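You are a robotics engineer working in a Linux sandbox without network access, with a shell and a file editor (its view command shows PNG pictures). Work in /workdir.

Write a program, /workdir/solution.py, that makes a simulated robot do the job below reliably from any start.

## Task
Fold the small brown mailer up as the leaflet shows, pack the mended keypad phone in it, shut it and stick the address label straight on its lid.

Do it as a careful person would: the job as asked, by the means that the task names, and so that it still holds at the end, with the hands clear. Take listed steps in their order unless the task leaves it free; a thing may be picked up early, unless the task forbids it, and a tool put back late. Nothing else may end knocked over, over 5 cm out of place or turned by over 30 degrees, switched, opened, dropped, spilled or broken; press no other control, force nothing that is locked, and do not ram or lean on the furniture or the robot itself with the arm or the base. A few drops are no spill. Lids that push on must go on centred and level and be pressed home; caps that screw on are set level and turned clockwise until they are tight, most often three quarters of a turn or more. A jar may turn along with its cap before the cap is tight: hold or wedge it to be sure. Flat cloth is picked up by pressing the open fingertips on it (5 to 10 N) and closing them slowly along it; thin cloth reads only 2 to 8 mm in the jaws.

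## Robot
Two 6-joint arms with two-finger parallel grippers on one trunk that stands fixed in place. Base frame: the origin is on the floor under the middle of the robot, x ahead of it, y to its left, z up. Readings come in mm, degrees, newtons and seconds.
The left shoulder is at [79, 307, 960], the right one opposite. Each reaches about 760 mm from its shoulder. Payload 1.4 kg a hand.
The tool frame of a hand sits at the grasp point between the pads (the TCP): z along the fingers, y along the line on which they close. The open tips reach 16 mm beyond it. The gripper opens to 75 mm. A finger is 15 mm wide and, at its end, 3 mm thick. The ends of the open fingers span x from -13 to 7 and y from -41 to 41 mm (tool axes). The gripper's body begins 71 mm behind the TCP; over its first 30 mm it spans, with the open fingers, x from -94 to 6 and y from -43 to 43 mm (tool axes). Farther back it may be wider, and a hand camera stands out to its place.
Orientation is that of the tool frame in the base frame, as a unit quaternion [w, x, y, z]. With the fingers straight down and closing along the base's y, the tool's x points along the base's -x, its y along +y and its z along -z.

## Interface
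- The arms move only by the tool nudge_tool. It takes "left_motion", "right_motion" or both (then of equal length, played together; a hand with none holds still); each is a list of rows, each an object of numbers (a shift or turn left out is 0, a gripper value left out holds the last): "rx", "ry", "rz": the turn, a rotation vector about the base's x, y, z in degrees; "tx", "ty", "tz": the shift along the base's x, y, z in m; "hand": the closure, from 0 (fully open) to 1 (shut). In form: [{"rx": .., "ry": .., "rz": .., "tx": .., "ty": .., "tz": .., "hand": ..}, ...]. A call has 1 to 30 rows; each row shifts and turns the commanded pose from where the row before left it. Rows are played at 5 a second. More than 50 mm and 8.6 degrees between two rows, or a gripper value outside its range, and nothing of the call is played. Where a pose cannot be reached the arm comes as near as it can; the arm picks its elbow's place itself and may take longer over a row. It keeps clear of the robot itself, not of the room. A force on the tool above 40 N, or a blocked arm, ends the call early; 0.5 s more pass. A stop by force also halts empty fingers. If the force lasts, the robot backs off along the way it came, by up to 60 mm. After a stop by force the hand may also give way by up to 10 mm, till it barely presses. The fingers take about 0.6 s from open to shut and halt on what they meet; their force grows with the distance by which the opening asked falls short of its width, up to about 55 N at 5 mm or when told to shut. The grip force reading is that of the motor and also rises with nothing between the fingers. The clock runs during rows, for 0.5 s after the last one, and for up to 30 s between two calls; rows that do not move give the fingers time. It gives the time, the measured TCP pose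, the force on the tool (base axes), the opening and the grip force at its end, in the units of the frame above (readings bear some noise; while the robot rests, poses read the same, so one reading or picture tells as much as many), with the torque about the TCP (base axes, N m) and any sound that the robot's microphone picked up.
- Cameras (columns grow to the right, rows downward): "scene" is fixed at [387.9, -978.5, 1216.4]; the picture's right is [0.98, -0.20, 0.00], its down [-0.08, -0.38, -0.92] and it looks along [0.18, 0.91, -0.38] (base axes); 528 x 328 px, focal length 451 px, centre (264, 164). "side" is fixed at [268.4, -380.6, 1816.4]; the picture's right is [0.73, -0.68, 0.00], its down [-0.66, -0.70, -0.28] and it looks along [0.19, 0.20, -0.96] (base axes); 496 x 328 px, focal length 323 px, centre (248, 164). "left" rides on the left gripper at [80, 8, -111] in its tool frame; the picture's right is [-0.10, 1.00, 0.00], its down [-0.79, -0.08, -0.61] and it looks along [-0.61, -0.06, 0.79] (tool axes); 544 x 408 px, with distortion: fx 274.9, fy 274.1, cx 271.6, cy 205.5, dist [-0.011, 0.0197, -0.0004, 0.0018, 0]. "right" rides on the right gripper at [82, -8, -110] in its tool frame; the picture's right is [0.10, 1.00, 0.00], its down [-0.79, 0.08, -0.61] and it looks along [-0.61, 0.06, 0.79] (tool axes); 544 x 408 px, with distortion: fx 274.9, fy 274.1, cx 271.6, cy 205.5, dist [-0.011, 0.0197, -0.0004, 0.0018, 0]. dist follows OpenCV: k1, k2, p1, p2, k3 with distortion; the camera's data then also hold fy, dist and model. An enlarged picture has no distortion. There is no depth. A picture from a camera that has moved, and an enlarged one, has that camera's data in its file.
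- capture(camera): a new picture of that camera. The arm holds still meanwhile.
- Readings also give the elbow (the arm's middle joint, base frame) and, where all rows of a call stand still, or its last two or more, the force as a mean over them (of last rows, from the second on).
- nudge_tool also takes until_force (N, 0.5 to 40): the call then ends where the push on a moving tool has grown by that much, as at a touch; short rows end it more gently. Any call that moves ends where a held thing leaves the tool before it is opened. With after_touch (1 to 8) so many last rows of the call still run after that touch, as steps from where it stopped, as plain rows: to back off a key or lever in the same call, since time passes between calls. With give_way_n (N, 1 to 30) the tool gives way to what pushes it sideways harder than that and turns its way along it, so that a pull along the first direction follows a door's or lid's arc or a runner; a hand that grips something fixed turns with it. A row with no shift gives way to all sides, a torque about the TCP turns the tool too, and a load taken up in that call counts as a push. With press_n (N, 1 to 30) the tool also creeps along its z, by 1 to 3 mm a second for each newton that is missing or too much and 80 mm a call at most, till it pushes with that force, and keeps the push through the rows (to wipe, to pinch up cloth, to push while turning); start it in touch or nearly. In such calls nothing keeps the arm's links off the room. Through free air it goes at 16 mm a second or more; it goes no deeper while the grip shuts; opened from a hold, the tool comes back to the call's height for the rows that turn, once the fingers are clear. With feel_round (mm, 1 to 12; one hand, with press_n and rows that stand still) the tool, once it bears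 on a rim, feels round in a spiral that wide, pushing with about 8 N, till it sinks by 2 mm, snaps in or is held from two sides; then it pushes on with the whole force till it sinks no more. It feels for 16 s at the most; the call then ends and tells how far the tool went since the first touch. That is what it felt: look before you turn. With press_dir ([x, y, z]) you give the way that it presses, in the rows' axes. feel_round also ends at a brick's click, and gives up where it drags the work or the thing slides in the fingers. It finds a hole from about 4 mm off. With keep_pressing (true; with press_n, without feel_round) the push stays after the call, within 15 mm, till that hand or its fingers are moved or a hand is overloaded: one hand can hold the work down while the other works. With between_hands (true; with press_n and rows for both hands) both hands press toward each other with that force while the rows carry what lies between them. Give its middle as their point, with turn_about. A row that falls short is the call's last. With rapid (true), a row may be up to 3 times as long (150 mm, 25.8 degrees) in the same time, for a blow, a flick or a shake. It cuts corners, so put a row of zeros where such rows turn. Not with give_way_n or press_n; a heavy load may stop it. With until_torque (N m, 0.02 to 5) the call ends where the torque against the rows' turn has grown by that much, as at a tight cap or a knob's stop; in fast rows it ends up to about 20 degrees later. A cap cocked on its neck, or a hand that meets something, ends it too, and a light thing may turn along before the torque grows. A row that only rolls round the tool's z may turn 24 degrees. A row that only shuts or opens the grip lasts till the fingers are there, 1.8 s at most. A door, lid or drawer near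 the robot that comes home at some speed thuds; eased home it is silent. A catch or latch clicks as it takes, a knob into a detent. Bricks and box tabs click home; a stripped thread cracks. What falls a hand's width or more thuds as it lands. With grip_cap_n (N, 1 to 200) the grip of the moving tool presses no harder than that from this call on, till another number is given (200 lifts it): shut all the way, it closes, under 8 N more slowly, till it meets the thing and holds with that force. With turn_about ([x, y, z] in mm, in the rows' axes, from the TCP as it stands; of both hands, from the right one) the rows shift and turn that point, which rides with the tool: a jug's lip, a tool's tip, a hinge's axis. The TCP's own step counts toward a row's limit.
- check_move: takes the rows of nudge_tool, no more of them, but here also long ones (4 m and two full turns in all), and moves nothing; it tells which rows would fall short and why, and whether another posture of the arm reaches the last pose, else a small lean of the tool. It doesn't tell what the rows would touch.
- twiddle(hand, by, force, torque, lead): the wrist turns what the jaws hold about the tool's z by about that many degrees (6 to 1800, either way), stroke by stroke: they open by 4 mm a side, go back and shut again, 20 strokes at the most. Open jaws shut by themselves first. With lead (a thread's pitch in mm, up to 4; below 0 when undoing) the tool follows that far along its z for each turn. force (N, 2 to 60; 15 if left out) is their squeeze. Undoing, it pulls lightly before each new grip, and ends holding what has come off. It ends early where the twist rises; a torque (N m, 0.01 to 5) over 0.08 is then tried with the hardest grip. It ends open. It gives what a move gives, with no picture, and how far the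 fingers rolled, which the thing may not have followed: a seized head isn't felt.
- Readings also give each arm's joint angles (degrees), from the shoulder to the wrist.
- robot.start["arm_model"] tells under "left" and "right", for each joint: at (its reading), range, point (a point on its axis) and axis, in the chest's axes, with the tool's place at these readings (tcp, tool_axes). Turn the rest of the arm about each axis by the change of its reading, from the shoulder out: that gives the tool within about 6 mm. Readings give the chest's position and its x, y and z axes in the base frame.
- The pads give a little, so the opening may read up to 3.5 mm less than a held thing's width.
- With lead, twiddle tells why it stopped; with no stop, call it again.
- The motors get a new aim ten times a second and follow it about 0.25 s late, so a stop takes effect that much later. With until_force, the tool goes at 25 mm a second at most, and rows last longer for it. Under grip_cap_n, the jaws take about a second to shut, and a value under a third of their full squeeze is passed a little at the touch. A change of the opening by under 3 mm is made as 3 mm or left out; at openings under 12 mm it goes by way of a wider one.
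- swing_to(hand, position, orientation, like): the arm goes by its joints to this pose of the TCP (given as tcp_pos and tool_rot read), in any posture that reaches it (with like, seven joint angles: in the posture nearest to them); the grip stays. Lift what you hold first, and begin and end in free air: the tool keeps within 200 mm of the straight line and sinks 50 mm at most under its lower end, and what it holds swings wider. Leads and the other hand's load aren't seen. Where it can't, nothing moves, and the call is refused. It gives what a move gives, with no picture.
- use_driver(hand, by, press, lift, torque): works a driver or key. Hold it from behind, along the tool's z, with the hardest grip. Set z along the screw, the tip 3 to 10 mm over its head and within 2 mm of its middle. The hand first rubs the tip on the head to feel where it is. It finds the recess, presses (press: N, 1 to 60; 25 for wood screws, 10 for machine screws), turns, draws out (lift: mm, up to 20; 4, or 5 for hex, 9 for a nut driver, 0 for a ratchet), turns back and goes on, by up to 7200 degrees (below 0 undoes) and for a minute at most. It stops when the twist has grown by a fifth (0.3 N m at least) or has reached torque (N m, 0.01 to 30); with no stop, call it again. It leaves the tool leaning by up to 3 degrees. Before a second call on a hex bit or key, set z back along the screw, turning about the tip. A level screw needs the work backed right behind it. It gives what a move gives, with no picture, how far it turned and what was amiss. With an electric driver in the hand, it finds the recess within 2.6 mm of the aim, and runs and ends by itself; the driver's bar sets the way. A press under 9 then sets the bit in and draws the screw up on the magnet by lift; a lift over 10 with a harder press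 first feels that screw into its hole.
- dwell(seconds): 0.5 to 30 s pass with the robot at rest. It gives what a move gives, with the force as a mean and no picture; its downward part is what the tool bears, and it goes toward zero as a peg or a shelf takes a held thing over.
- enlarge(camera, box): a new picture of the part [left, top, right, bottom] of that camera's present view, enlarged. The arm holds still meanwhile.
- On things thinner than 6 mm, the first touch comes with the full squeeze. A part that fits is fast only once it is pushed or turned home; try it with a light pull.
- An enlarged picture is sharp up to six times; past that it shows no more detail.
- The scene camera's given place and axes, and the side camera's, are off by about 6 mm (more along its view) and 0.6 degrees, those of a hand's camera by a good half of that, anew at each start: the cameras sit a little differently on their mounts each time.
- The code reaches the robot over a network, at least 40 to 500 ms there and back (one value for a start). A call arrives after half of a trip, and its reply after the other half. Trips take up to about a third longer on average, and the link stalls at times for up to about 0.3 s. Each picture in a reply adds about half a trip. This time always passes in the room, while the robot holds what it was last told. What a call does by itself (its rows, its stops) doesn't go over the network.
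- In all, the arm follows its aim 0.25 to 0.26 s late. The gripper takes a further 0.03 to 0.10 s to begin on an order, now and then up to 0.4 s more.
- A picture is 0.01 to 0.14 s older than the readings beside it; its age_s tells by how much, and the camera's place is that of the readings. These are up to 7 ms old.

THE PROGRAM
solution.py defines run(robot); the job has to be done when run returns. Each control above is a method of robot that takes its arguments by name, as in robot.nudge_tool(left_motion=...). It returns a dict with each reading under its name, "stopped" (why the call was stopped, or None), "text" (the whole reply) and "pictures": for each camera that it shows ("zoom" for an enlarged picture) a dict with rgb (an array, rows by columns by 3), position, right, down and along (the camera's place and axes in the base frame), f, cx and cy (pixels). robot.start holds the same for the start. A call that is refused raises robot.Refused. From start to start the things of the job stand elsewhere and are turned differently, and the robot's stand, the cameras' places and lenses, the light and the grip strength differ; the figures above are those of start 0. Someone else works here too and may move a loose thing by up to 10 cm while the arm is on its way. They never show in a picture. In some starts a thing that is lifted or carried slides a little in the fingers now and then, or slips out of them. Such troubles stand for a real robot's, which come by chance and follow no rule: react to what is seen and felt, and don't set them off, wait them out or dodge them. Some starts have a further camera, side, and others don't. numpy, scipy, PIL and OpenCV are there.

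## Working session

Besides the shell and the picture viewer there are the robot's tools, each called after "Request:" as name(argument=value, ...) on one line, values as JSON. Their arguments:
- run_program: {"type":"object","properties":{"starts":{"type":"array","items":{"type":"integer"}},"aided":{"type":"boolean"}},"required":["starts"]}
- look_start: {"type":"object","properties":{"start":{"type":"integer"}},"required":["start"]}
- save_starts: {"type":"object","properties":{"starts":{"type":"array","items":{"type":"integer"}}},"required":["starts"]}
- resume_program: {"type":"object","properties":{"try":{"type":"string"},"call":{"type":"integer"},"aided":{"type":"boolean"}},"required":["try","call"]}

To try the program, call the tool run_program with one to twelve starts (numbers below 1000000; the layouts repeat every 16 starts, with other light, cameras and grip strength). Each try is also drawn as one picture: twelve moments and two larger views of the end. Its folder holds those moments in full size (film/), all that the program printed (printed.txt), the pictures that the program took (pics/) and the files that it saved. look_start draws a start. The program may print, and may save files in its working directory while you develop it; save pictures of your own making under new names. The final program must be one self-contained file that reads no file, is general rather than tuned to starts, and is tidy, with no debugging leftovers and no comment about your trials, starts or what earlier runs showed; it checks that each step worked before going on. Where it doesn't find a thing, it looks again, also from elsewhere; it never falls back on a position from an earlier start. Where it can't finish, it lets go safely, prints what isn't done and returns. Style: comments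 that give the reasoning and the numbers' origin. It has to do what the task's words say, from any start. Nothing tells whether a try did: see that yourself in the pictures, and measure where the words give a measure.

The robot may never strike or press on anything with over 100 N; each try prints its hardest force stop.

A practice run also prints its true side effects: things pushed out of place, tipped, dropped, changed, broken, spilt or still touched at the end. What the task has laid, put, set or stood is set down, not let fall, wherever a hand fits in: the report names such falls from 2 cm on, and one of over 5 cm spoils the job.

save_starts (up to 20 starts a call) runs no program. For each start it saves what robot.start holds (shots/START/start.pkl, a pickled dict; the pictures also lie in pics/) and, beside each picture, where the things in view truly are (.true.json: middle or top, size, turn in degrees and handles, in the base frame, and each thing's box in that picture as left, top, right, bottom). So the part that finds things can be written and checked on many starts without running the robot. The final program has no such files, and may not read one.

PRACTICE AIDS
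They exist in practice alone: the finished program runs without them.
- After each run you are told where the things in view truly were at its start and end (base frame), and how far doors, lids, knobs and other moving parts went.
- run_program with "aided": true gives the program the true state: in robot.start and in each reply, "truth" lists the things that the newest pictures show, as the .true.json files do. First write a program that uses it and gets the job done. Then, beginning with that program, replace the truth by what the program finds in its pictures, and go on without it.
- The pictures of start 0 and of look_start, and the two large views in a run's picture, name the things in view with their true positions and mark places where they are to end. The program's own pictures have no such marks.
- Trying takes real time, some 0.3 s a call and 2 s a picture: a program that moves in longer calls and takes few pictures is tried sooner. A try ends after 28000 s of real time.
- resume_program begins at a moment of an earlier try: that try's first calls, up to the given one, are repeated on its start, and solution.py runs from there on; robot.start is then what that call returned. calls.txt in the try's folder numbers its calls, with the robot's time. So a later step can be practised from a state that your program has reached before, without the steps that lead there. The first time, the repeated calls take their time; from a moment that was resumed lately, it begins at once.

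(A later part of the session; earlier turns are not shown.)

```bash
cd /workdir && sed -n 1,290p dev/job.py
```

```text
from plan import *
SPIN=lambda v:(v+150)%360-150
class Job(World):
    def __init__(s,g,M,A=None,boxes=None):
        World.__init__(s,M); s.g=g; s.A=dict(A or {}); s.boxes.update(boxes or {}); s.dry=g.robot is None
    def ck(s,name):
        if not s.dry: save(s.g,name,M=s.M,A=s.A,boxes=s.boxes)
    def look(s,tag='',P=(0,0,20),half=0,cams=('side',),guess={}):
        g=s.g
        if s.dry: s.A.update(guess); return
        if half: zoom(g,'scene',app(s.M,P),half)
        A=angles(g,tag,cams); s.A.update(guess); s.A.update({k:v for k,v in A.items()})
        try: s.M=true_mailer(g.mtruth)
        except Exception: pass
    def tip(s,h,pt=TIP): return app(inv(s.M)@s.g.arms[h].pose(),pt)
    def mate(s,a): return s.g.arms[HANDS[a.name=='left']]
    def travel(s,a,T,w=None,**kw):
        w0=75*(1-a.grip); w=w0 if w is None else w; o=s.mate(a); other=cloud(o,[o.goal],75*(1-o.grip)); B=rot(Z,-90)
        def vec(T):
            e=Rot.from_matrix(B.T@T[:3,:3]@FRONT.T).as_euler('XYZ',degrees=True)[[1,0,2]]*[a.side*-1,1,-a.side]; e[2]=SPIN(e[2]); return np.r_[app(T,TIP),e]
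        u,v=vec(a.goal),vec(T); routes=[]
        for top in (0,800,850,900,960):
            for out in (0,80,160):
                for near in (0,90):
                    p,q=u.copy(),v.copy(); p[2]=max(p[2],top); q[2]=max(q[2],top); m=(p+q)/2+[-near,a.side*out,0,0,0,0]; routes.append([u,p,m,q,v])
        routes=np.array(routes); t=np.linspace(0,1,7)[1:,None]
        X=(routes[:,:-1,None]*(1-t)+routes[:,1:,None]*t).reshape(len(routes),-1,6)
        build=lambda X:poses(B@hand_rot(-a.side,X[...,3:]),X[...,:3],TIP)
        ws=np.r_[[w0]*6,np.linspace(w0,w,12),[w]*6]
        V=s.room(a,build(X),ws,[s.A],other=other); L=np.linalg.norm(np.diff(routes[...,:3],axis=1),axis=-1).sum(1)
        k=np.argmax(np.minimum(V,8)-L/100)
        if V[k]<0: log('  !! travel',a.name,s.room(a,build(X[k:k+1]),ws,[s.A],other=other,why=True)); assert V[k]>-25
        path=[]; gr=[]; W=[w0,w0,(w+w0)/2,w,w]
        for i,(p,q) in enumerate(zip(routes[k],routes[k][1:])):
            n=int(np.ceil(max(np.linalg.norm((q-p)[:3])/35,np.abs(q-p)[3:].sum()/8)))
            if n: path+=list(build(np.linspace(p,q,n+1)[1:])); gr+=list(np.linspace(W[i],W[i+1],n+1)[1:])
        if path: s.g.play({a.name:path},grip={a.name:gr[:-1]+[w]},**kw)
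    def run(s,a,Ts,step=8,turn=5,w=None,force=None,**kw):
        T=a.goal; path=[]; gr=[]; w0=75*(1-a.grip); w=np.broadcast_to(w0 if w is None else w,len(Ts)); F=[]
        for k,T1 in enumerate(Ts):
            seg=line(T,T1,step,turn); path+=seg; gr+=list(np.linspace(w0,w[k],len(seg)+1)[1:]); T=T1; w0=w[k]
        return s.g.play({a.name:path},grip={a.name:gr},force={} if force is None else {a.name:force},**{'free':False,**kw})
    def park(s,a):
        s.travel(a,poses(rot(Z,-90)@hand_rot(-a.side,[10,0,20]),[340,s.M[1,3]+a.side*290,930],TIP))
    def arm(s,side): return s.g.arms[HANDS[side>0]]
    def plan_hold(s,a,like,span,states,other,w=40):
        """like: X to the hand's side, Y, tilt, azimuth; both fingertips level"""
        def make(x):
            R=Rot.from_euler('ZX',np.c_[x[:,3]*-a.side,x[:,2]],degrees=True).as_matrix()@FRONT; p=np.c_[x[:,0]*-a.side,x[:,1],0*x[:,0]]; return poses(R,p,TIP)[:,None]
        T,x=s.best(a,make,like,span,w,states,other=other,tag='hold'); return T[0]
    def hold(s,a,T,N=16,high=0,w=40):
        up=lambda d:shift(T,Z*d*.75-T[:3,2]*d*.25)
        s.travel(a,shift(up(50),Z*(15+high)),w,grip_cap_n=20,rest=0); s.run(a,[shift(T,Z*(10+high))],step=15,rest=0,free=True)
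        for n in range(3):
            path=line(a.goal,shift(T,Z),5); k=len(path); path+=path[-1:]*3
            r=s.g.play({a.name:path},force={a.name:[-Z*N*max(0,i+2-k)/4 for i in range(k+3)]},free=False,rest=0)
            if not r['stopped']: break
            N*=.8
        log('  hold',s.tip(a.name),'want',app(inv(s.M)@T,TIP),a.force,a.felt())
    def unhold(s,a):
        T=a.goal; s.run(a,[shift(T,Z*10),shift(T,Z*50-T[:3,2]*15)],step=15,rest=0)
    def plan_push(s,a,keys,like,span,out,touch,tag):
        """keys: (point, angles, share of the way, opening)"""
        P=np.array([k[0] for k in keys],float); t=np.array([k[2] for k in keys],float)[:,None]; w=np.array([k[3] for k in keys],float); states=[{**s.A,**k[1]} for k in keys]
        sg=np.sign(hand_rot(-a.side,like[:3])[:,1]@out); F=TIP+w[:,None]*[0,sg/2,0]
        make=lambda x:poses(hand_rot(-a.side,x[:,None,:3]*(1-t)+x[:,None,3:]*t),np.broadcast_to(P,(len(x),)+P.shape),F)
        T,x=s.best(a,make,like,span,w,states,touch,tag=tag); return T,w,F,states
    def spot(s,name,x,y,off,A): return app(frames({**s.A,**A})[name],[x,y,-3-off])
    def report(s,a,T,F): log('  at',s.tip(a.name,F),'want',app(inv(s.M)@T,F),a.force)
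    def pinch(s,a,edge,out,r,b,squeeze=22,press=22,tilt=29,slide=10,inward=4,see=0,n=7):
        g=s.g; h=a.name; out=np.array([*out,0.]); E0=pose(np.stack([np.cross(-out,Z),-out,Z],1),[*edge,0]); E=s.M@E0
        flip=np.sign(E0[:3,0]@[a.side*-1,-1,0]); inner=lambda w:np.array([0,-flip*w/2,16]); tip=lambda pt:app(inv(E)@a.pose(),pt)
        def rots(t,lean): return Rot.from_euler('XY',np.stack(np.broadcast_arrays(-t,lean),-1).reshape(-1,2),degrees=True).as_matrix()@tool([0,0,-1],x=[flip,0,0])
        e0=r*(1-np.cos(b*RAD)); y0=e0+71
        make=lambda x:E0@poses(rots(np.array([-2.5,tilt,tilt/2]),x).reshape(len(x),3,3,3),np.broadcast_to([[0,y0,0],[0,y0-12,0],[0,y0-12,50.]],(len(x),3,3)),inner(np.array(75)))
        lean=s.best(a,make,[0],[30],75,[s.A]*3,touch=('front','Lin','Rin','Ltop','Rtop'),tag='pinch',pull=8)[1][0]; RR=lambda t:rots(t,lean)[0]
        def show(tag):
            w=a.width; log(' ',tag,'inner',tip(inner(w)),'outer',tip(inner(-w)),'w',w,a.force,g.last[h+'_grip_force'])
        F=lambda n,share=1,f=0:[*(E[:3,1]*f-Z*n),*inner(68*share)]
        s.travel(a,E@at(RR(-2.5),[0,y0,50],inner(75)),75,grip_cap_n=200,rest=0)
        g.move({h:E@at(RR(-2.5),[0,y0,8],inner(75))},step=12)
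        g.move({h:E@at(RR(-2.5),[0,y0,0],inner(75))},step=4,free=False,force={h:F(6,.3)})
        g.play({h:[a.goal]*3},grip={h:0},free=False,force={h:F(8,.4)},grip_cap_n=6); show('closed')
        w0=a.width if not s.dry else 68; y=tip(inner(-w0))[1] if not s.dry else e0; d=r*np.sin(b*RAD)+1.5
        path=[]; ws=[]; c=y+r*np.cos(b*RAD); yi0=y+w0
        for k in range(n+1):
            t=-2.5+(tilt+2.5)*k/n; yi=yi0-slide*k/n; th=np.radians(np.arange(b,100)); ey,ez=c-r*np.cos(th),r*np.sin(th)-1.5
            j=np.argmin(np.abs((ey-yi)*np.sin(t*RAD)+ez*np.cos(t*RAD)-d)); w=(yi-ey[j])*np.cos(t*RAD)+ez[j]*np.sin(t*RAD)
            path.append(E@at(RR(t),[0,yi,0],inner(w))); ws.append(w-3)
        g.play({h:[path[0]]+path},grip={h:ws[:1]+ws},free=False,force={h:[F(press,.8)]+[F(press,1,inward)]*len(path)},grip_cap_n=squeeze); log('  aim',int(th[j]/RAD),np.round(ws)); show('tilt')
        s.look('pinched',(*edge,10),see)
        p=np.array([0,yi,0.]); w=ws[-1]
        if not s.dry: w=a.width; p=tip(inner(w)); p[2]=0
        g.play({h:[E@at(RR(t),p+[0,0,z],inner(v)) for v,z,t in ((w,2,tilt),(75,8,tilt))]},grip={h:[w,75]},free=False,rest=0)
        g.move({h:E@at(RR(tilt/2),p+[0,0,50],inner(75))},grip={h:75},step=20)
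    def carry_phone(s,P0,P1):
        a=s.g.left; R=hand_rot(-1,[0,0,0]); 
        def grasp(P,flip): return P@pose(rot(Z,flip)@DOWN,[0,0,19])
        flip=max((0,180),key=lambda f:min(ik_many(a,grasp(P,f))[1] for P in (P0,P1))); G0,G1=grasp(P0,flip),grasp(P1,flip)
        s.travel(a,shift(G0,Z*70),75,grip_cap_n=200); s.run(a,[G0],step=12,free=True); s.run(a,[G0]*4,w=0,grip_cap_n=20); log('phone width',a.width)
        s.run(a,[shift(G0,Z*70),shift(G1,Z*70),shift(G1,Z*8)],step=20); s.run(a,[G1],step=3); s.run(a,[G1]*2,w=75); s.run(a,[shift(G1,Z*70)],step=20)
        s.boxes['phone']=(pose(P1[:3,:3],P1[:3,3]+Z*8),np.array([56,24,9]))
    def drag2(s,goal,pts=((-115,10),(115,10)),N=4):
        g=s.g; M0=s.M; Rw={h:rot(Z,-90)@hand_rot(-g.arms[h].side,[15,0,20]) for h in HANDS}; p=dict(zip(HANDS,pts))
        W=lambda m,z:{h:at(Rw[h],app(m,[*p[h],z])) for h in HANDS}
        for h in HANDS: s.travel(g.arms[h],W(M0,50)[h],0,grip_cap_n=20,rest=0)
        g.move(W(M0,8),step=15,rest=0); g.move(W(M0,0),step=4,free=False,force={h:[0,0,-N] for h in HANDS})
        n=int(max(2,max(np.linalg.norm(W(goal,0)[h][:3,3]-W(M0,0)[h][:3,3]) for h in HANDS)/8)); t0={h:g.arms[h].tip() for h in HANDS}
        ms=[M0]+interp(M0,goal,n); F={}
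        for h in HANDS:
            d=np.diff([app(m,[*p[h],0]) for m in ms],axis=0); F[h]=d/np.linalg.norm(d,axis=1)[:,None]*0.7*N+[0,0,-N]
        g.play({h:[W(m,0)[h] for m in ms[1:]] for h in HANDS},free=False,force=F)
        for h in HANDS: log('  drag',h,g.arms[h].tip()-t0[h],'want',app(goal,[*p[h],0])-app(M0,[*p[h],0]),g.arms[h].force)
        s.M=goal
        g.move({h:shift(g.arms[h].pose(),[0,0,10]) for h in HANDS},free=False,rest=0); g.move(W(goal,60),free=False)
    def wall_key(s,name,first,X,r):
        sy=1 if name=='back' else -1
        def key(th,off=3,X=X):
            A={name:th}
            if th>135: A.update({S+name[0]+'ear':-3*(th-135) for S in 'LR'})
            return s.spot(name,X,sy*(54+r),off,A),A,min(1,(th-first)/(110-first)),0,np.array([0,-sy*np.sin(th*RAD),np.cos(th*RAD)])
        return key
    def raise_back(s,top):
        a=s.g.left; o=s.g.right; first=36; key=s.wall_key('back',first,-68,55); f=s.A['front']; M0=s.M
        p=key(first)[0]; tipped={'tilt':f-13,'front':f-13,'back':-3}; last=key(80,16)
        along,entry,leave,other,st=s.plan_sweep(a,key,np.r_[np.linspace(first,120,6),135,top],[(p+[-85,0,0],tipped,0,0),(p,tipped,0,0)],[last,(key(80,40,-150)[0]+[0,0,45],*last[1:])],[62,-15,0,50,0,0],[14,20,25,20,25,30],('back','lid','Lbear','Lwing'),'back')
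        other=cloud(a,[s.M@along(u)[0] for u in (first,70,100,130,140)],0)
        S=s.plan_hold(o,[25,-84,10,10,40],[0,0,20,20,60],[{}],other); high=shift(S,Z*(30*np.tan(f*RAD)+22))
        H1=s.plan_hold(o,[-30,16,30,10,60],[20,6,15,15,60],st[2:5],other); H2=s.plan_hold(o,[-40,-28,30,25,80],[15,4,15,12,60],st[2:8],other)
        s.travel(a,s.M@entry[0],0,grip_cap_n=20)
        s.travel(o,high,0,grip_cap_n=20,rest=0); s.run(o,[shift(S,Z*2)],step=6,force=[0,0,-3],rest=0); s.run(o,[shift(S,Z)],force=[0,0,-12]); s.look('seesaw'); s.M=M0
        s.run(a,s.M@entry[1:],step=14,force=[0,0,1.5]); s.run(o,[high],step=5); s.look('propped',(0,60,50),80); s.A['back']=first
        s.hold(o,s.M@inv(M0)@H1,20,15); s.look('held')
        N=s.follow(a,along,first,70,17,.0,3,tol=6); s.look('broken')
        s.run(a,[s.M@along(u)[0] for u in (55,38)],step=10,rest=0); s.A['back']=38; s.unhold(o); s.hold(o,s.M@inv(M0)@H2,18); s.look('held')
        N=s.follow(a,along,38,130,16,.035,.5); s.look('130'); s.ck('back130'); n=along(130)[3]
        steep=lambda u:(*along(u)[:3],np.array([0,-.26,-.966]))
        N/=n@steep(130)[3]; s.g.play({a.name:[a.goal]*3},force={a.name:s.M[:3,:3]@steep(130)[3]*N},free=False,rest=0); s.look('steep')
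        T=o.goal; s.run(o,[shift(T,Z*6),shift(T,Z*10-T[:3,2]*50),shift(T,Z*10-T[:3,2]*130)],step=15,rest=0); M1=s.M; s.look('unheld',(0,60,50),80); s.M=M1
        s.follow(a,steep,130,top,11,.12,N); s.look('top',(0,60,50),80); s.M=M1
        s.g.call('dwell',seconds=8); s.look('dwelt'); s.M=M1
        s.run(a,[s.M@along(u)[0] for u in (140,120,100,85)]+list(s.M@leave),step=10); s.look('rest',guess={'back':90,'lid':0,'Lwing':0,'Lbear':-30,'Rbear':-30})
    def deep_front(s,top,side=1):
        a=s.arm(side); o=s.mate(a); b=s.A['front']; key=s.wall_key('front',b,side*58,38); k=key(b,5); last=key(80,14); ears=('front','Rfear','Lfear')
        along,entry,leave,other,st=s.plan_sweep(a,key,np.linspace(b,top,8),[(k[0]+[side*10,-32,35],*k[1:]),(k[0]+[0,-24,-2],*k[1:]),k],[last,(last[0]+[side*20,-10,45],*last[1:])],[40,35,0,40,0,0],[20,20,40,20,20,40],ears,'front')
        H=s.plan_hold(o,[-20,18,25,60],[25,8,20,60],st,other)
        s.travel(a,s.M@entry[0],0,grip_cap_n=20,rest=0); s.hold(o,H); s.run(a,s.M@entry[1:],step=8)
        N=s.follow(a,along,b,top,15,.045,.5,most=8,tol=3); s.g.call('dwell',seconds=8); s.look('top',(0,-40,30),60)
        s.run(a,[s.M@along(u)[0] for u in (120,100,80)]+list(s.M@leave),step=10); s.look('rest',guess={'front':82}); s.unhold(o)
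    def grab_front(s,a,other=None):
        f=s.A['front']; F=frames(s.A)['front']; X=-a.side*38
        make=lambda x:F@poses(rot([1,0,0],90)@hand_rot(-a.side,np.c_[x[:,0],0*x[:,0],0*x[:,0]+90]),np.broadcast_to([[X,-78,-1.5]],(len(x),3)),TIP)[:,None]
        T=s.best(a,make,[20],[20],30,[s.A],('front',),other,'grab')[0][0]
        s.travel(a,shift(T,-T[:3,2]*50),30,grip_cap_n=15,rest=0); s.run(a,[T],step=12,free=True); s.g.play({a.name:[T]*8},grip={a.name:0},free=False); log('  grab',a.width,s.g.last[a.name+'_grip_force'],s.tip(a.name))
        return inv(s.M)@T
    def edge_path(s,name,x,y,A,d,tilt,out):
        """tip point such that the pad meets the panel's edge d from the tip"""
        return s.spot(name,x,y,0,A)-d*(np.array(out)*np.sin(tilt*RAD)+Z*np.cos(tilt*RAD))
    def drive(s,a,Ts,pt,dirs,N,w=None,step=6,tol=2,n=3,f0=0):
        """push through Ts with the load N along dirs fed forward, then make up what the tip still lacks"""
        T=a.goal; path=[]; gr=[]; F=[]; w0=75*(1-a.grip); w=np.broadcast_to(w0 if w is None else w,len(Ts)); N=np.broadcast_to(N,len(Ts)); f0=s.M[:3,:3]@dirs[0]*f0
        for k,T1 in enumerate(Ts):
            seg=line(T,T1,step,5); f=s.M[:3,:3]@dirs[k]*N[k]; path+=seg; gr+=list(np.linspace(w0,w[k],len(seg)+1)[1:]); F+=[[*x,*pt] for x in np.linspace(f0,f,len(seg)+1)[1:]]; T=T1; w0=w[k]; f0=f
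        s.g.play({a.name:path},grip={a.name:gr},force={a.name:F},free=False); u=s.M[:3,:3]@dirs[-1]; more=0; es=[]
        for _ in range(n+1):
            e=(app(T,pt)-app(a.pose(),pt))@u; es.append(e)
            if e<tol or s.dry or len(es)>n: break
            more+=min(e,12); s.g.play({a.name:[shift(T,u*more)]},force={a.name:F[-1]},free=False)
        log('  drive short',np.array(es),'err',s.M[:3,:3].T@(app(a.pose(),pt)-app(T,pt)),a.force,'holder',s.mate(a).tip(),s.mate(a).force)
    def follow(s,a,key,u0,u1,du,slope,N=0,most=18,tol=2.5,tag=''):
        """key(u): pose in the mailer frame, pushing point, opening, direction of the push"""
        us=np.linspace(u0-du,u1+du,80); P=np.array([app(k[0],k[1]) for k in map(key,us)]); u=now=u0; R=s.M[:3,:3]; seen=[]; tries=0
        while tries<5:
            prev,N0=u,N
            if u-now<du*.7: u=min(u1,u+du); N=min(most,N+slope*(u-prev))
            tries=0 if u>prev else tries+1
            m=max(3,int((u-prev)/9)+2); K=[key(v) for v in np.linspace(prev,u,m)[1:]]; Ns=np.linspace(N0,N,m)[1:]
            s.g.play({a.name:[s.M@k[0] for k in K]},grip={a.name:[k[2] for k in K]},force={a.name:[[*(R@k[3]*n),*k[1]] for k,n in zip(K,Ns)]},free=False,rest=0)
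            T,pt,w,n=K[-1]; tip=s.tip(a.name,pt); now=u if s.dry else us[np.argmin(np.linalg.norm(P-tip,axis=1))]; e=0 if s.dry else (app(T,pt)-tip)@n
            seen.append('%d>%d(%.1fN e%.0f p%.0f f%.1f)'%(u,now,N,e,np.linalg.norm(app(T,pt)-tip-e*n),a.felt(pt)@R@n))
            if s.g.last['stopped'] or u==u1 and e<tol: break
            N=float(np.clip(N+np.clip(e,-8,8)*(min(a.stiffness(pt,R@n),.6)+.08),0,most))
        log('  follow',tag,*seen); return N
    def push_front(s,side,tops,X=22,dwell=()):
        a=s.arm(side); o=s.mate(a); b=s.A['front']; X=X*side; out=np.array([0,-1.,0]); tilt=float(np.interp(b,[15,70],[36,10]))
        e=s.spot('front',X,-102,0,{}); d=min((e[2]-3)/np.cos(tilt*RAD),12); p0=s.edge_path('front',X,-102,{},d,tilt,out); top=max(tops); ths=np.linspace(b,top,9)
        def key(th):
            t=np.clip((th-b)/max(100-b,10),0,1); f=tilt*(1-t); A={'front':th}; dd=np.interp(th,[30,70],[d,max(d,12)])
            p=s.edge_path('front',X,-102,A,dd,f,out) if th<90-f else s.spot('front',X,-102+dd,0,A)
            return p,A,t,np.interp(th,[40,95],[75,36])
        w0=key(b)[3]; keys=[(p0+out*(d*.6+8)+Z*35,{},0,w0),(p0+out*(d*.6+8),{},0,w0)]+[key(th) for th in ths]
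        rest=.6*top-10; p,A,t,wr=key(rest); keys+=[(p+out*12,A,t,wr),(p+out*12+Z*35,A,t,wr)]
        T,w,F,st=s.plan_push(a,keys,[20+15*(b>30),tilt,90,40,5,90],[10,0,0,10,5,0],out,('front',),'front')
        H=s.plan_hold(o,[10,20,25,-10,60],[30,20,20,25,80],st,cloud(a,T,w))
        s.travel(a,T[0],w0,grip_cap_n=200); s.hold(o,H); s.run(a,T[1:2],step=8); s.report(a,T[1],F[1]); s.drive(a,[shift(T[2],-s.M[:3,:3]@out*2)],F[2],[-out],0,step=4,tol=3,n=1)
        R0,R1=[(inv(s.M)@T[k])[:3,:3] for k in (2,-3)]; sg=np.sign(F[0][1])
        def state(th,off=0):
            p,A,t,w=key(th); R=rv2R(R2rv(R1@R0.T)*t)@R0; n=np.array([0,np.sin(th*RAD),np.cos(th*RAD)]); return s.M@at(R,p-n*off,TIP+[0,sg*w/2,0]),w,n
        def along(th):
            T,w,n=state(th); return inv(s.M)@T,TIP+[0,sg*w/2,0],w,n
        N=.5
        for top in tops: N=s.follow(a,along,b,top,14,.05,N); s.look('top %d'%top); b=top
        for t in dwell: s.g.call('dwell',seconds=t); s.look('dwelt')
        b=.58*(top-13)-4; K=[state(th,6) for th in np.linspace(top,b,5)[1:]]
        s.run(a,[k[0] for k in K],step=10,w=[k[1] for k in K]); s.look('rest',guess={'front':b+4+8*len(dwell)})
        s.run(a,[shift(a.goal,Z*40)],step=14); s.unhold(o)
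    def plan_sweep(s,a,key,us,entry,leave,like,span,touch,tag):
        """key(u): tip point, angles, share of the way, opening, direction"""
        def dense(K): return [(p[0]*(1-f)+q[0]*f,(p if f<.5 else q)[1],p[2]*(1-f)+q[2]*f,p[3]*(1-f)+q[3]*f) for p,q in zip(K,K[1:]) for f in (0,1/3,2/3)]+K[-1:]
        entry=dense(entry); leave=dense(leave); keys=entry+[key(u) for u in us]+leave; P=np.array([k[0] for k in keys],float); t=np.array([k[2] for k in keys],float)[:,None]; w=np.array([k[3] for k in keys],float); states=[{**s.A,**k[1]} for k in keys]
        make=lambda x:poses(hand_rot(-a.side,x[:,None,:3]*(1-t)+x[:,None,3:]*t),np.broadcast_to(P,(len(x),)+P.shape),TIP)
        T,x=s.best(a,make,like,span,w,states,touch,tag=tag); L=inv(s.M)@T
        def along(u):
            p,_,t,w,n=key(u); return at(hand_rot(-a.side,x[:3]*(1-t)+x[3:]*t),p),TIP,w,n
        return along,L[:len(entry)],L[len(L)-len(leave):],cloud(a,T,w),states
    def plan_nudge(s,a,name):
        side=-a.side; b=s.A[name]-14; key=s.wall_key(name,b,side*(62 if name=='front' else 70),38 if name=='front' else 34); k=key(b,10); away=[side*25,0,45] if name=='front' else [side*60,0,0]
        like,span=([25,15,10,25,15,10],[20,20,60,20,20,60]) if name=='front' else ([50,-15,0,50,-15,0],[20,25,80,20,25,80])
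        return name,b,s.plan_sweep(a,key,np.linspace(b,95,3),[(k[0]+away,*k[1:]),k],[k,(k[0]+away,*k[1:])],like,span,(name,'lid','Rbear','Lbear','Rfear','Lfear'),'nudge')
    def nudge(s,a,name,b,plan):
        along,entry,leave,_,_=plan
        s.travel(a,s.M@entry[0],0,grip_cap_n=20,rest=0); s.run(a,s.M@entry[1:],step=12,free=True)
        s.follow(a,along,b,96,20,.05,.5,most=4,tol=2); s.look('nudge')
        s.run(a,s.M@leave,step=8); s.look('rest')
    def ears(s,side,top=162,nudge=False):
        a=s.arm(side); o=s.mate(a); S='R' if side>0 else 'L'; plans=[]
        for name,sy,like,span in ((S+'bear',1,[55,0,40,45,20,40],[20,25,70,25,25,70]),(S+'fear',-1,[20,5,20,25,0,20],[20,20,60,20,20,60])):
            b=s.A.get(name,0)
            if b>84: continue
            def key(u,off=5,name=name,sy=sy,b=b):
                A={name:u}; return s.spot(name,side*128,sy*69,off,A),A,np.clip((u-b)/(top-b),0,1),0,frames({**s.A,**A})[name][:3,2]
            k0=key(b,16); k1=key(90,14); away=np.array([side*40,0,30]) if sy>0 else Z*45
            plans.append((name,b,s.plan_sweep(a,key,np.linspace(b,top,8),[(k0[0]+away,*k0[1:]),k0],[k1,(k1[0]+[side*15,0,42],*k1[1:])],like,span,(name,),name)))
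        A0=dict(s.A); s.A.update({S+'bear':80,S+'fear':80}); more=[s.plan_nudge(a,n) for n in ('front','back')[:2*nudge]]; s.A=A0
        H=s.plan_hold(o,[15,0,20,80],[25,10,20,40],[s.A],sum((p[2][3] for p in plans+more),[])); s.hold(o,H)
        for name,b,(along,entry,leave,_,_) in plans:
            s.travel(a,s.M@entry[0],0,grip_cap_n=20,rest=0); s.run(a,s.M@entry[1:],step=12,free=True)
            s.follow(a,along,b-8,top,42,.008,.4,most=5,tol=3); s.g.call('dwell',seconds=6); s.look(name,(side*90,0,20),50)
            s.run(a,[s.M@along(u)[0] for u in (130,105)]+list(s.M@leave),step=12); s.look('rest',guess={name:90})
        for p in more: s.nudge(a,*p)
        s.park(a); s.unhold(o)
    def compliance(s,a,pt):
        T,J=a.kin.jac(a.q); A=J[:3]+np.cross(J[3:].T,T[:3,:3]@pt).T; return A@np.diag(1/KP+SAG)@A.T/1000
    def guide(s,a,key,us,F=(0,0,0),most=12,tol=5,tag='',watch=(),k=0,C0=None):
        """key(u): pose in the mailer frame, point, opening"""
        R=s.M[:3,:3]; F=np.array(F,float); seen=[]
        for prev,u in zip(us,us[1:]):
            for n in range(3):
                K=[key(v) for v in np.linspace(prev,u,3)[1:]]; prev=u
                s.g.play({a.name:[s.M@k[0] for k in K]},grip={a.name:[k[2] for k in K]},force={a.name:[*(R@F),*K[-1][1]]},free=False,rest=0)
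                T,pt,w=K[-1]; e=(app(T,pt)-s.tip(a.name,pt))*(not s.dry); C=R.T@s.compliance(a,pt)@R
                seen.append('%.1f:F%.0f,%.0f e%.0f,%.0f w%.0f'%(u,F[k],F[2],e[k],e[2],a.width-w))
                if s.g.last['stopped']: log('  guide',*seen); return F
                d=np.linalg.solve(C+np.eye(3)*.5,e*[1-k,k,1]); d*=min(1,2.5/np.linalg.norm(d+1e-9)); F=F+d*.55; F*=min(1,most/np.linalg.norm(F+1e-9))
                if np.hypot(e[k],e[2])<(tol if u==us[-1] else 2*tol): break
            if u in watch: log('  guide',' | '.join(seen)); seen=[]; s.look('u %d'%u,C0 or (-a.side*100,0,40),45)
        log('  guide',' | '.join(seen)); return F
    def lift_side(s,side,Y=-6):
        a=s.arm(side); o=s.mate(a); S='R' if side>0 else 'L'; b=s.A[S+'in']; X=np.array([side,0,0.]); lean=38
        d0=min((s.spot(S+'in',side*194.3,Y,0,{})[2]+1)/np.cos(lean*RAD),14)
        # out, in, lean, opening, overlap, stand-off
        K=np.array([[0,b,lean,60,d0,0],[4,(b+46)/2,lean,55,d0,0],[6,46,lean,45,d0+2,0],[6,46,lean,24,24,0],[6,46,lean,3,24,0],[30,40,20,3,24,0],[55,32,3,3,24,0],[78,22,-10,3,24,0]],float)
        def key(u,x):
            k=[np.interp(u,np.arange(len(K)),c) for c in K.T]; A={S+'out':k[0],S+'top':0,S+'in':k[1]}; pt=np.array([0,-side*k[3]/2,16-k[4]]); p=s.spot(S+'in',side*194.3,Y,0,A)
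            n=np.cross(p-s.spot(S+('in' if u<3 else 'out'),side*(148 if u<3 else 93),Y,-1.5,A),[0,side,0]); f=np.interp(u,[4,7],[0,1])
            return at(rot([0,1,0],side*k[2])@rot([1,0,0],x[0]*(1-f)+x[1]*f)@FRONT,p,pt),pt,k[3]*(k[3]>3),n/np.linalg.norm(n),A
        us=np.arange(len(K)); states=[{**s.A,**key(u,(0,0))[4]} for u in us]
        T,x=s.best(a,lambda x:np.array([[key(u,v[[0,0]])[0] for u in us] for v in x]),[5],[20],K[:,3],states,(S+'in',S+'top',S+'out'),tag='lift')
        along=lambda u:key(u,x[[0,0]])[:4]; P=lambda u:s.M@along(u)[0]
        H=s.plan_hold(o,[20,-4,25,60],[25,10,25,60],[s.A],cloud(a,T,K[:,3]),30); out=s.M[:3,:3]@X
        s.hold(o,H,w=30)
        s.travel(a,shift(T[0],out*22+Z*35),60,grip_cap_n=200,rest=0); s.run(a,[shift(T[0],out*16)],step=10,free=True); s.run(a,[T[0]],step=5); s.report(a,T[0],along(0)[1])
        s.follow(a,along,0,2,1,.8,.5,most=5,tol=3); s.look('scooped',(side*150,0,20),30)
        s.run(a,[P(3)],w=24,force=s.M[:3,:3]@along(3)[3]*1.5,rest=0); s.run(a,[P(4)],w=0,step=3,rest=4,grip_cap_n=30); log('  clamp',a.width); s.look('clamped',(side*150,0,20),30)
        s.follow(a,along,4,7,.75,.3,3,most=9,tol=3); s.g.call('dwell',seconds=3); s.look('lifted',(side*120,0,40),40)
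        s.run(a,[P(6),P(5.4)],step=8,rest=0); s.g.play({a.name:[a.goal]*2},grip={a.name:45},free=False,rest=0); s.run(a,[shift(a.goal,-a.goal[:3,2]*45)],step=14)
        s.look('rest',(side*120,0,40),40,guess={S+'out':42,S+'in':30})
    def side(s,side,Y=-4,watch=(),rails=False,held=False):
        a=s.arm(side); o=s.mate(a); S='R' if side>0 else 'L'; b=[s.A[S+n] for n in ('out','top','in')]; X=np.array([side,0,0.])
        # out, top, in, r, stand-off, lean, outer finger's X
        K=np.array([[*b,18,14,42,44],[*b,18,2,42,44],[78,b[1]+8,b[2]+6,15,2,44,50],[95,max(b[1]+8,16),max(b[2]+6,42),14,1,44,52],[97,42,48,15,1,42,48],
                    [90,55,55,17,1,45,98],[88,66,70,17,0,46,96.5],[89,72,85,20,0,26,95.5],[90,70,104,24,0,0,94.5]],float)
        def state(k):
            A={S+'out':k[0],S+'top':k[1],S+'in':k[2]}; return A,s.spot(S+'in',side*(148+k[3]),Y,k[4],A)
        W=[k[6] if k[6]<80 else (k[6]-side*state(k)[1][0])/np.cos(k[5]*RAD) for k in K]; K=np.c_[K,W]
        def key(u,x=(0,0,0)):
            k=[np.interp(u,np.arange(len(K)),c) for c in K.T]; A,p=state(k); w=k[7]; pt=TIP+[0,side*w/2,0]; f=np.interp(u,[1,4],[1,0])
            return at(rot([0,1,0],side*k[5])@rot([1,0,0],x[0]*f+x[2]*(1-f))@rot(Z,side*x[1]*f)@FRONT,p,pt),pt,w,A
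        us=np.arange(len(K)); states=[{**s.A,**key(u)[3]} for u in us]
        T,x=s.best(a,lambda x:np.array([[key(u,v)[0] for u in us] for v in x]),[5,0,10],[20,20,15],K[:,7],states,(S+'in',S+'top',S+'out',S+'fear',S+'bear'),tag='side')
```

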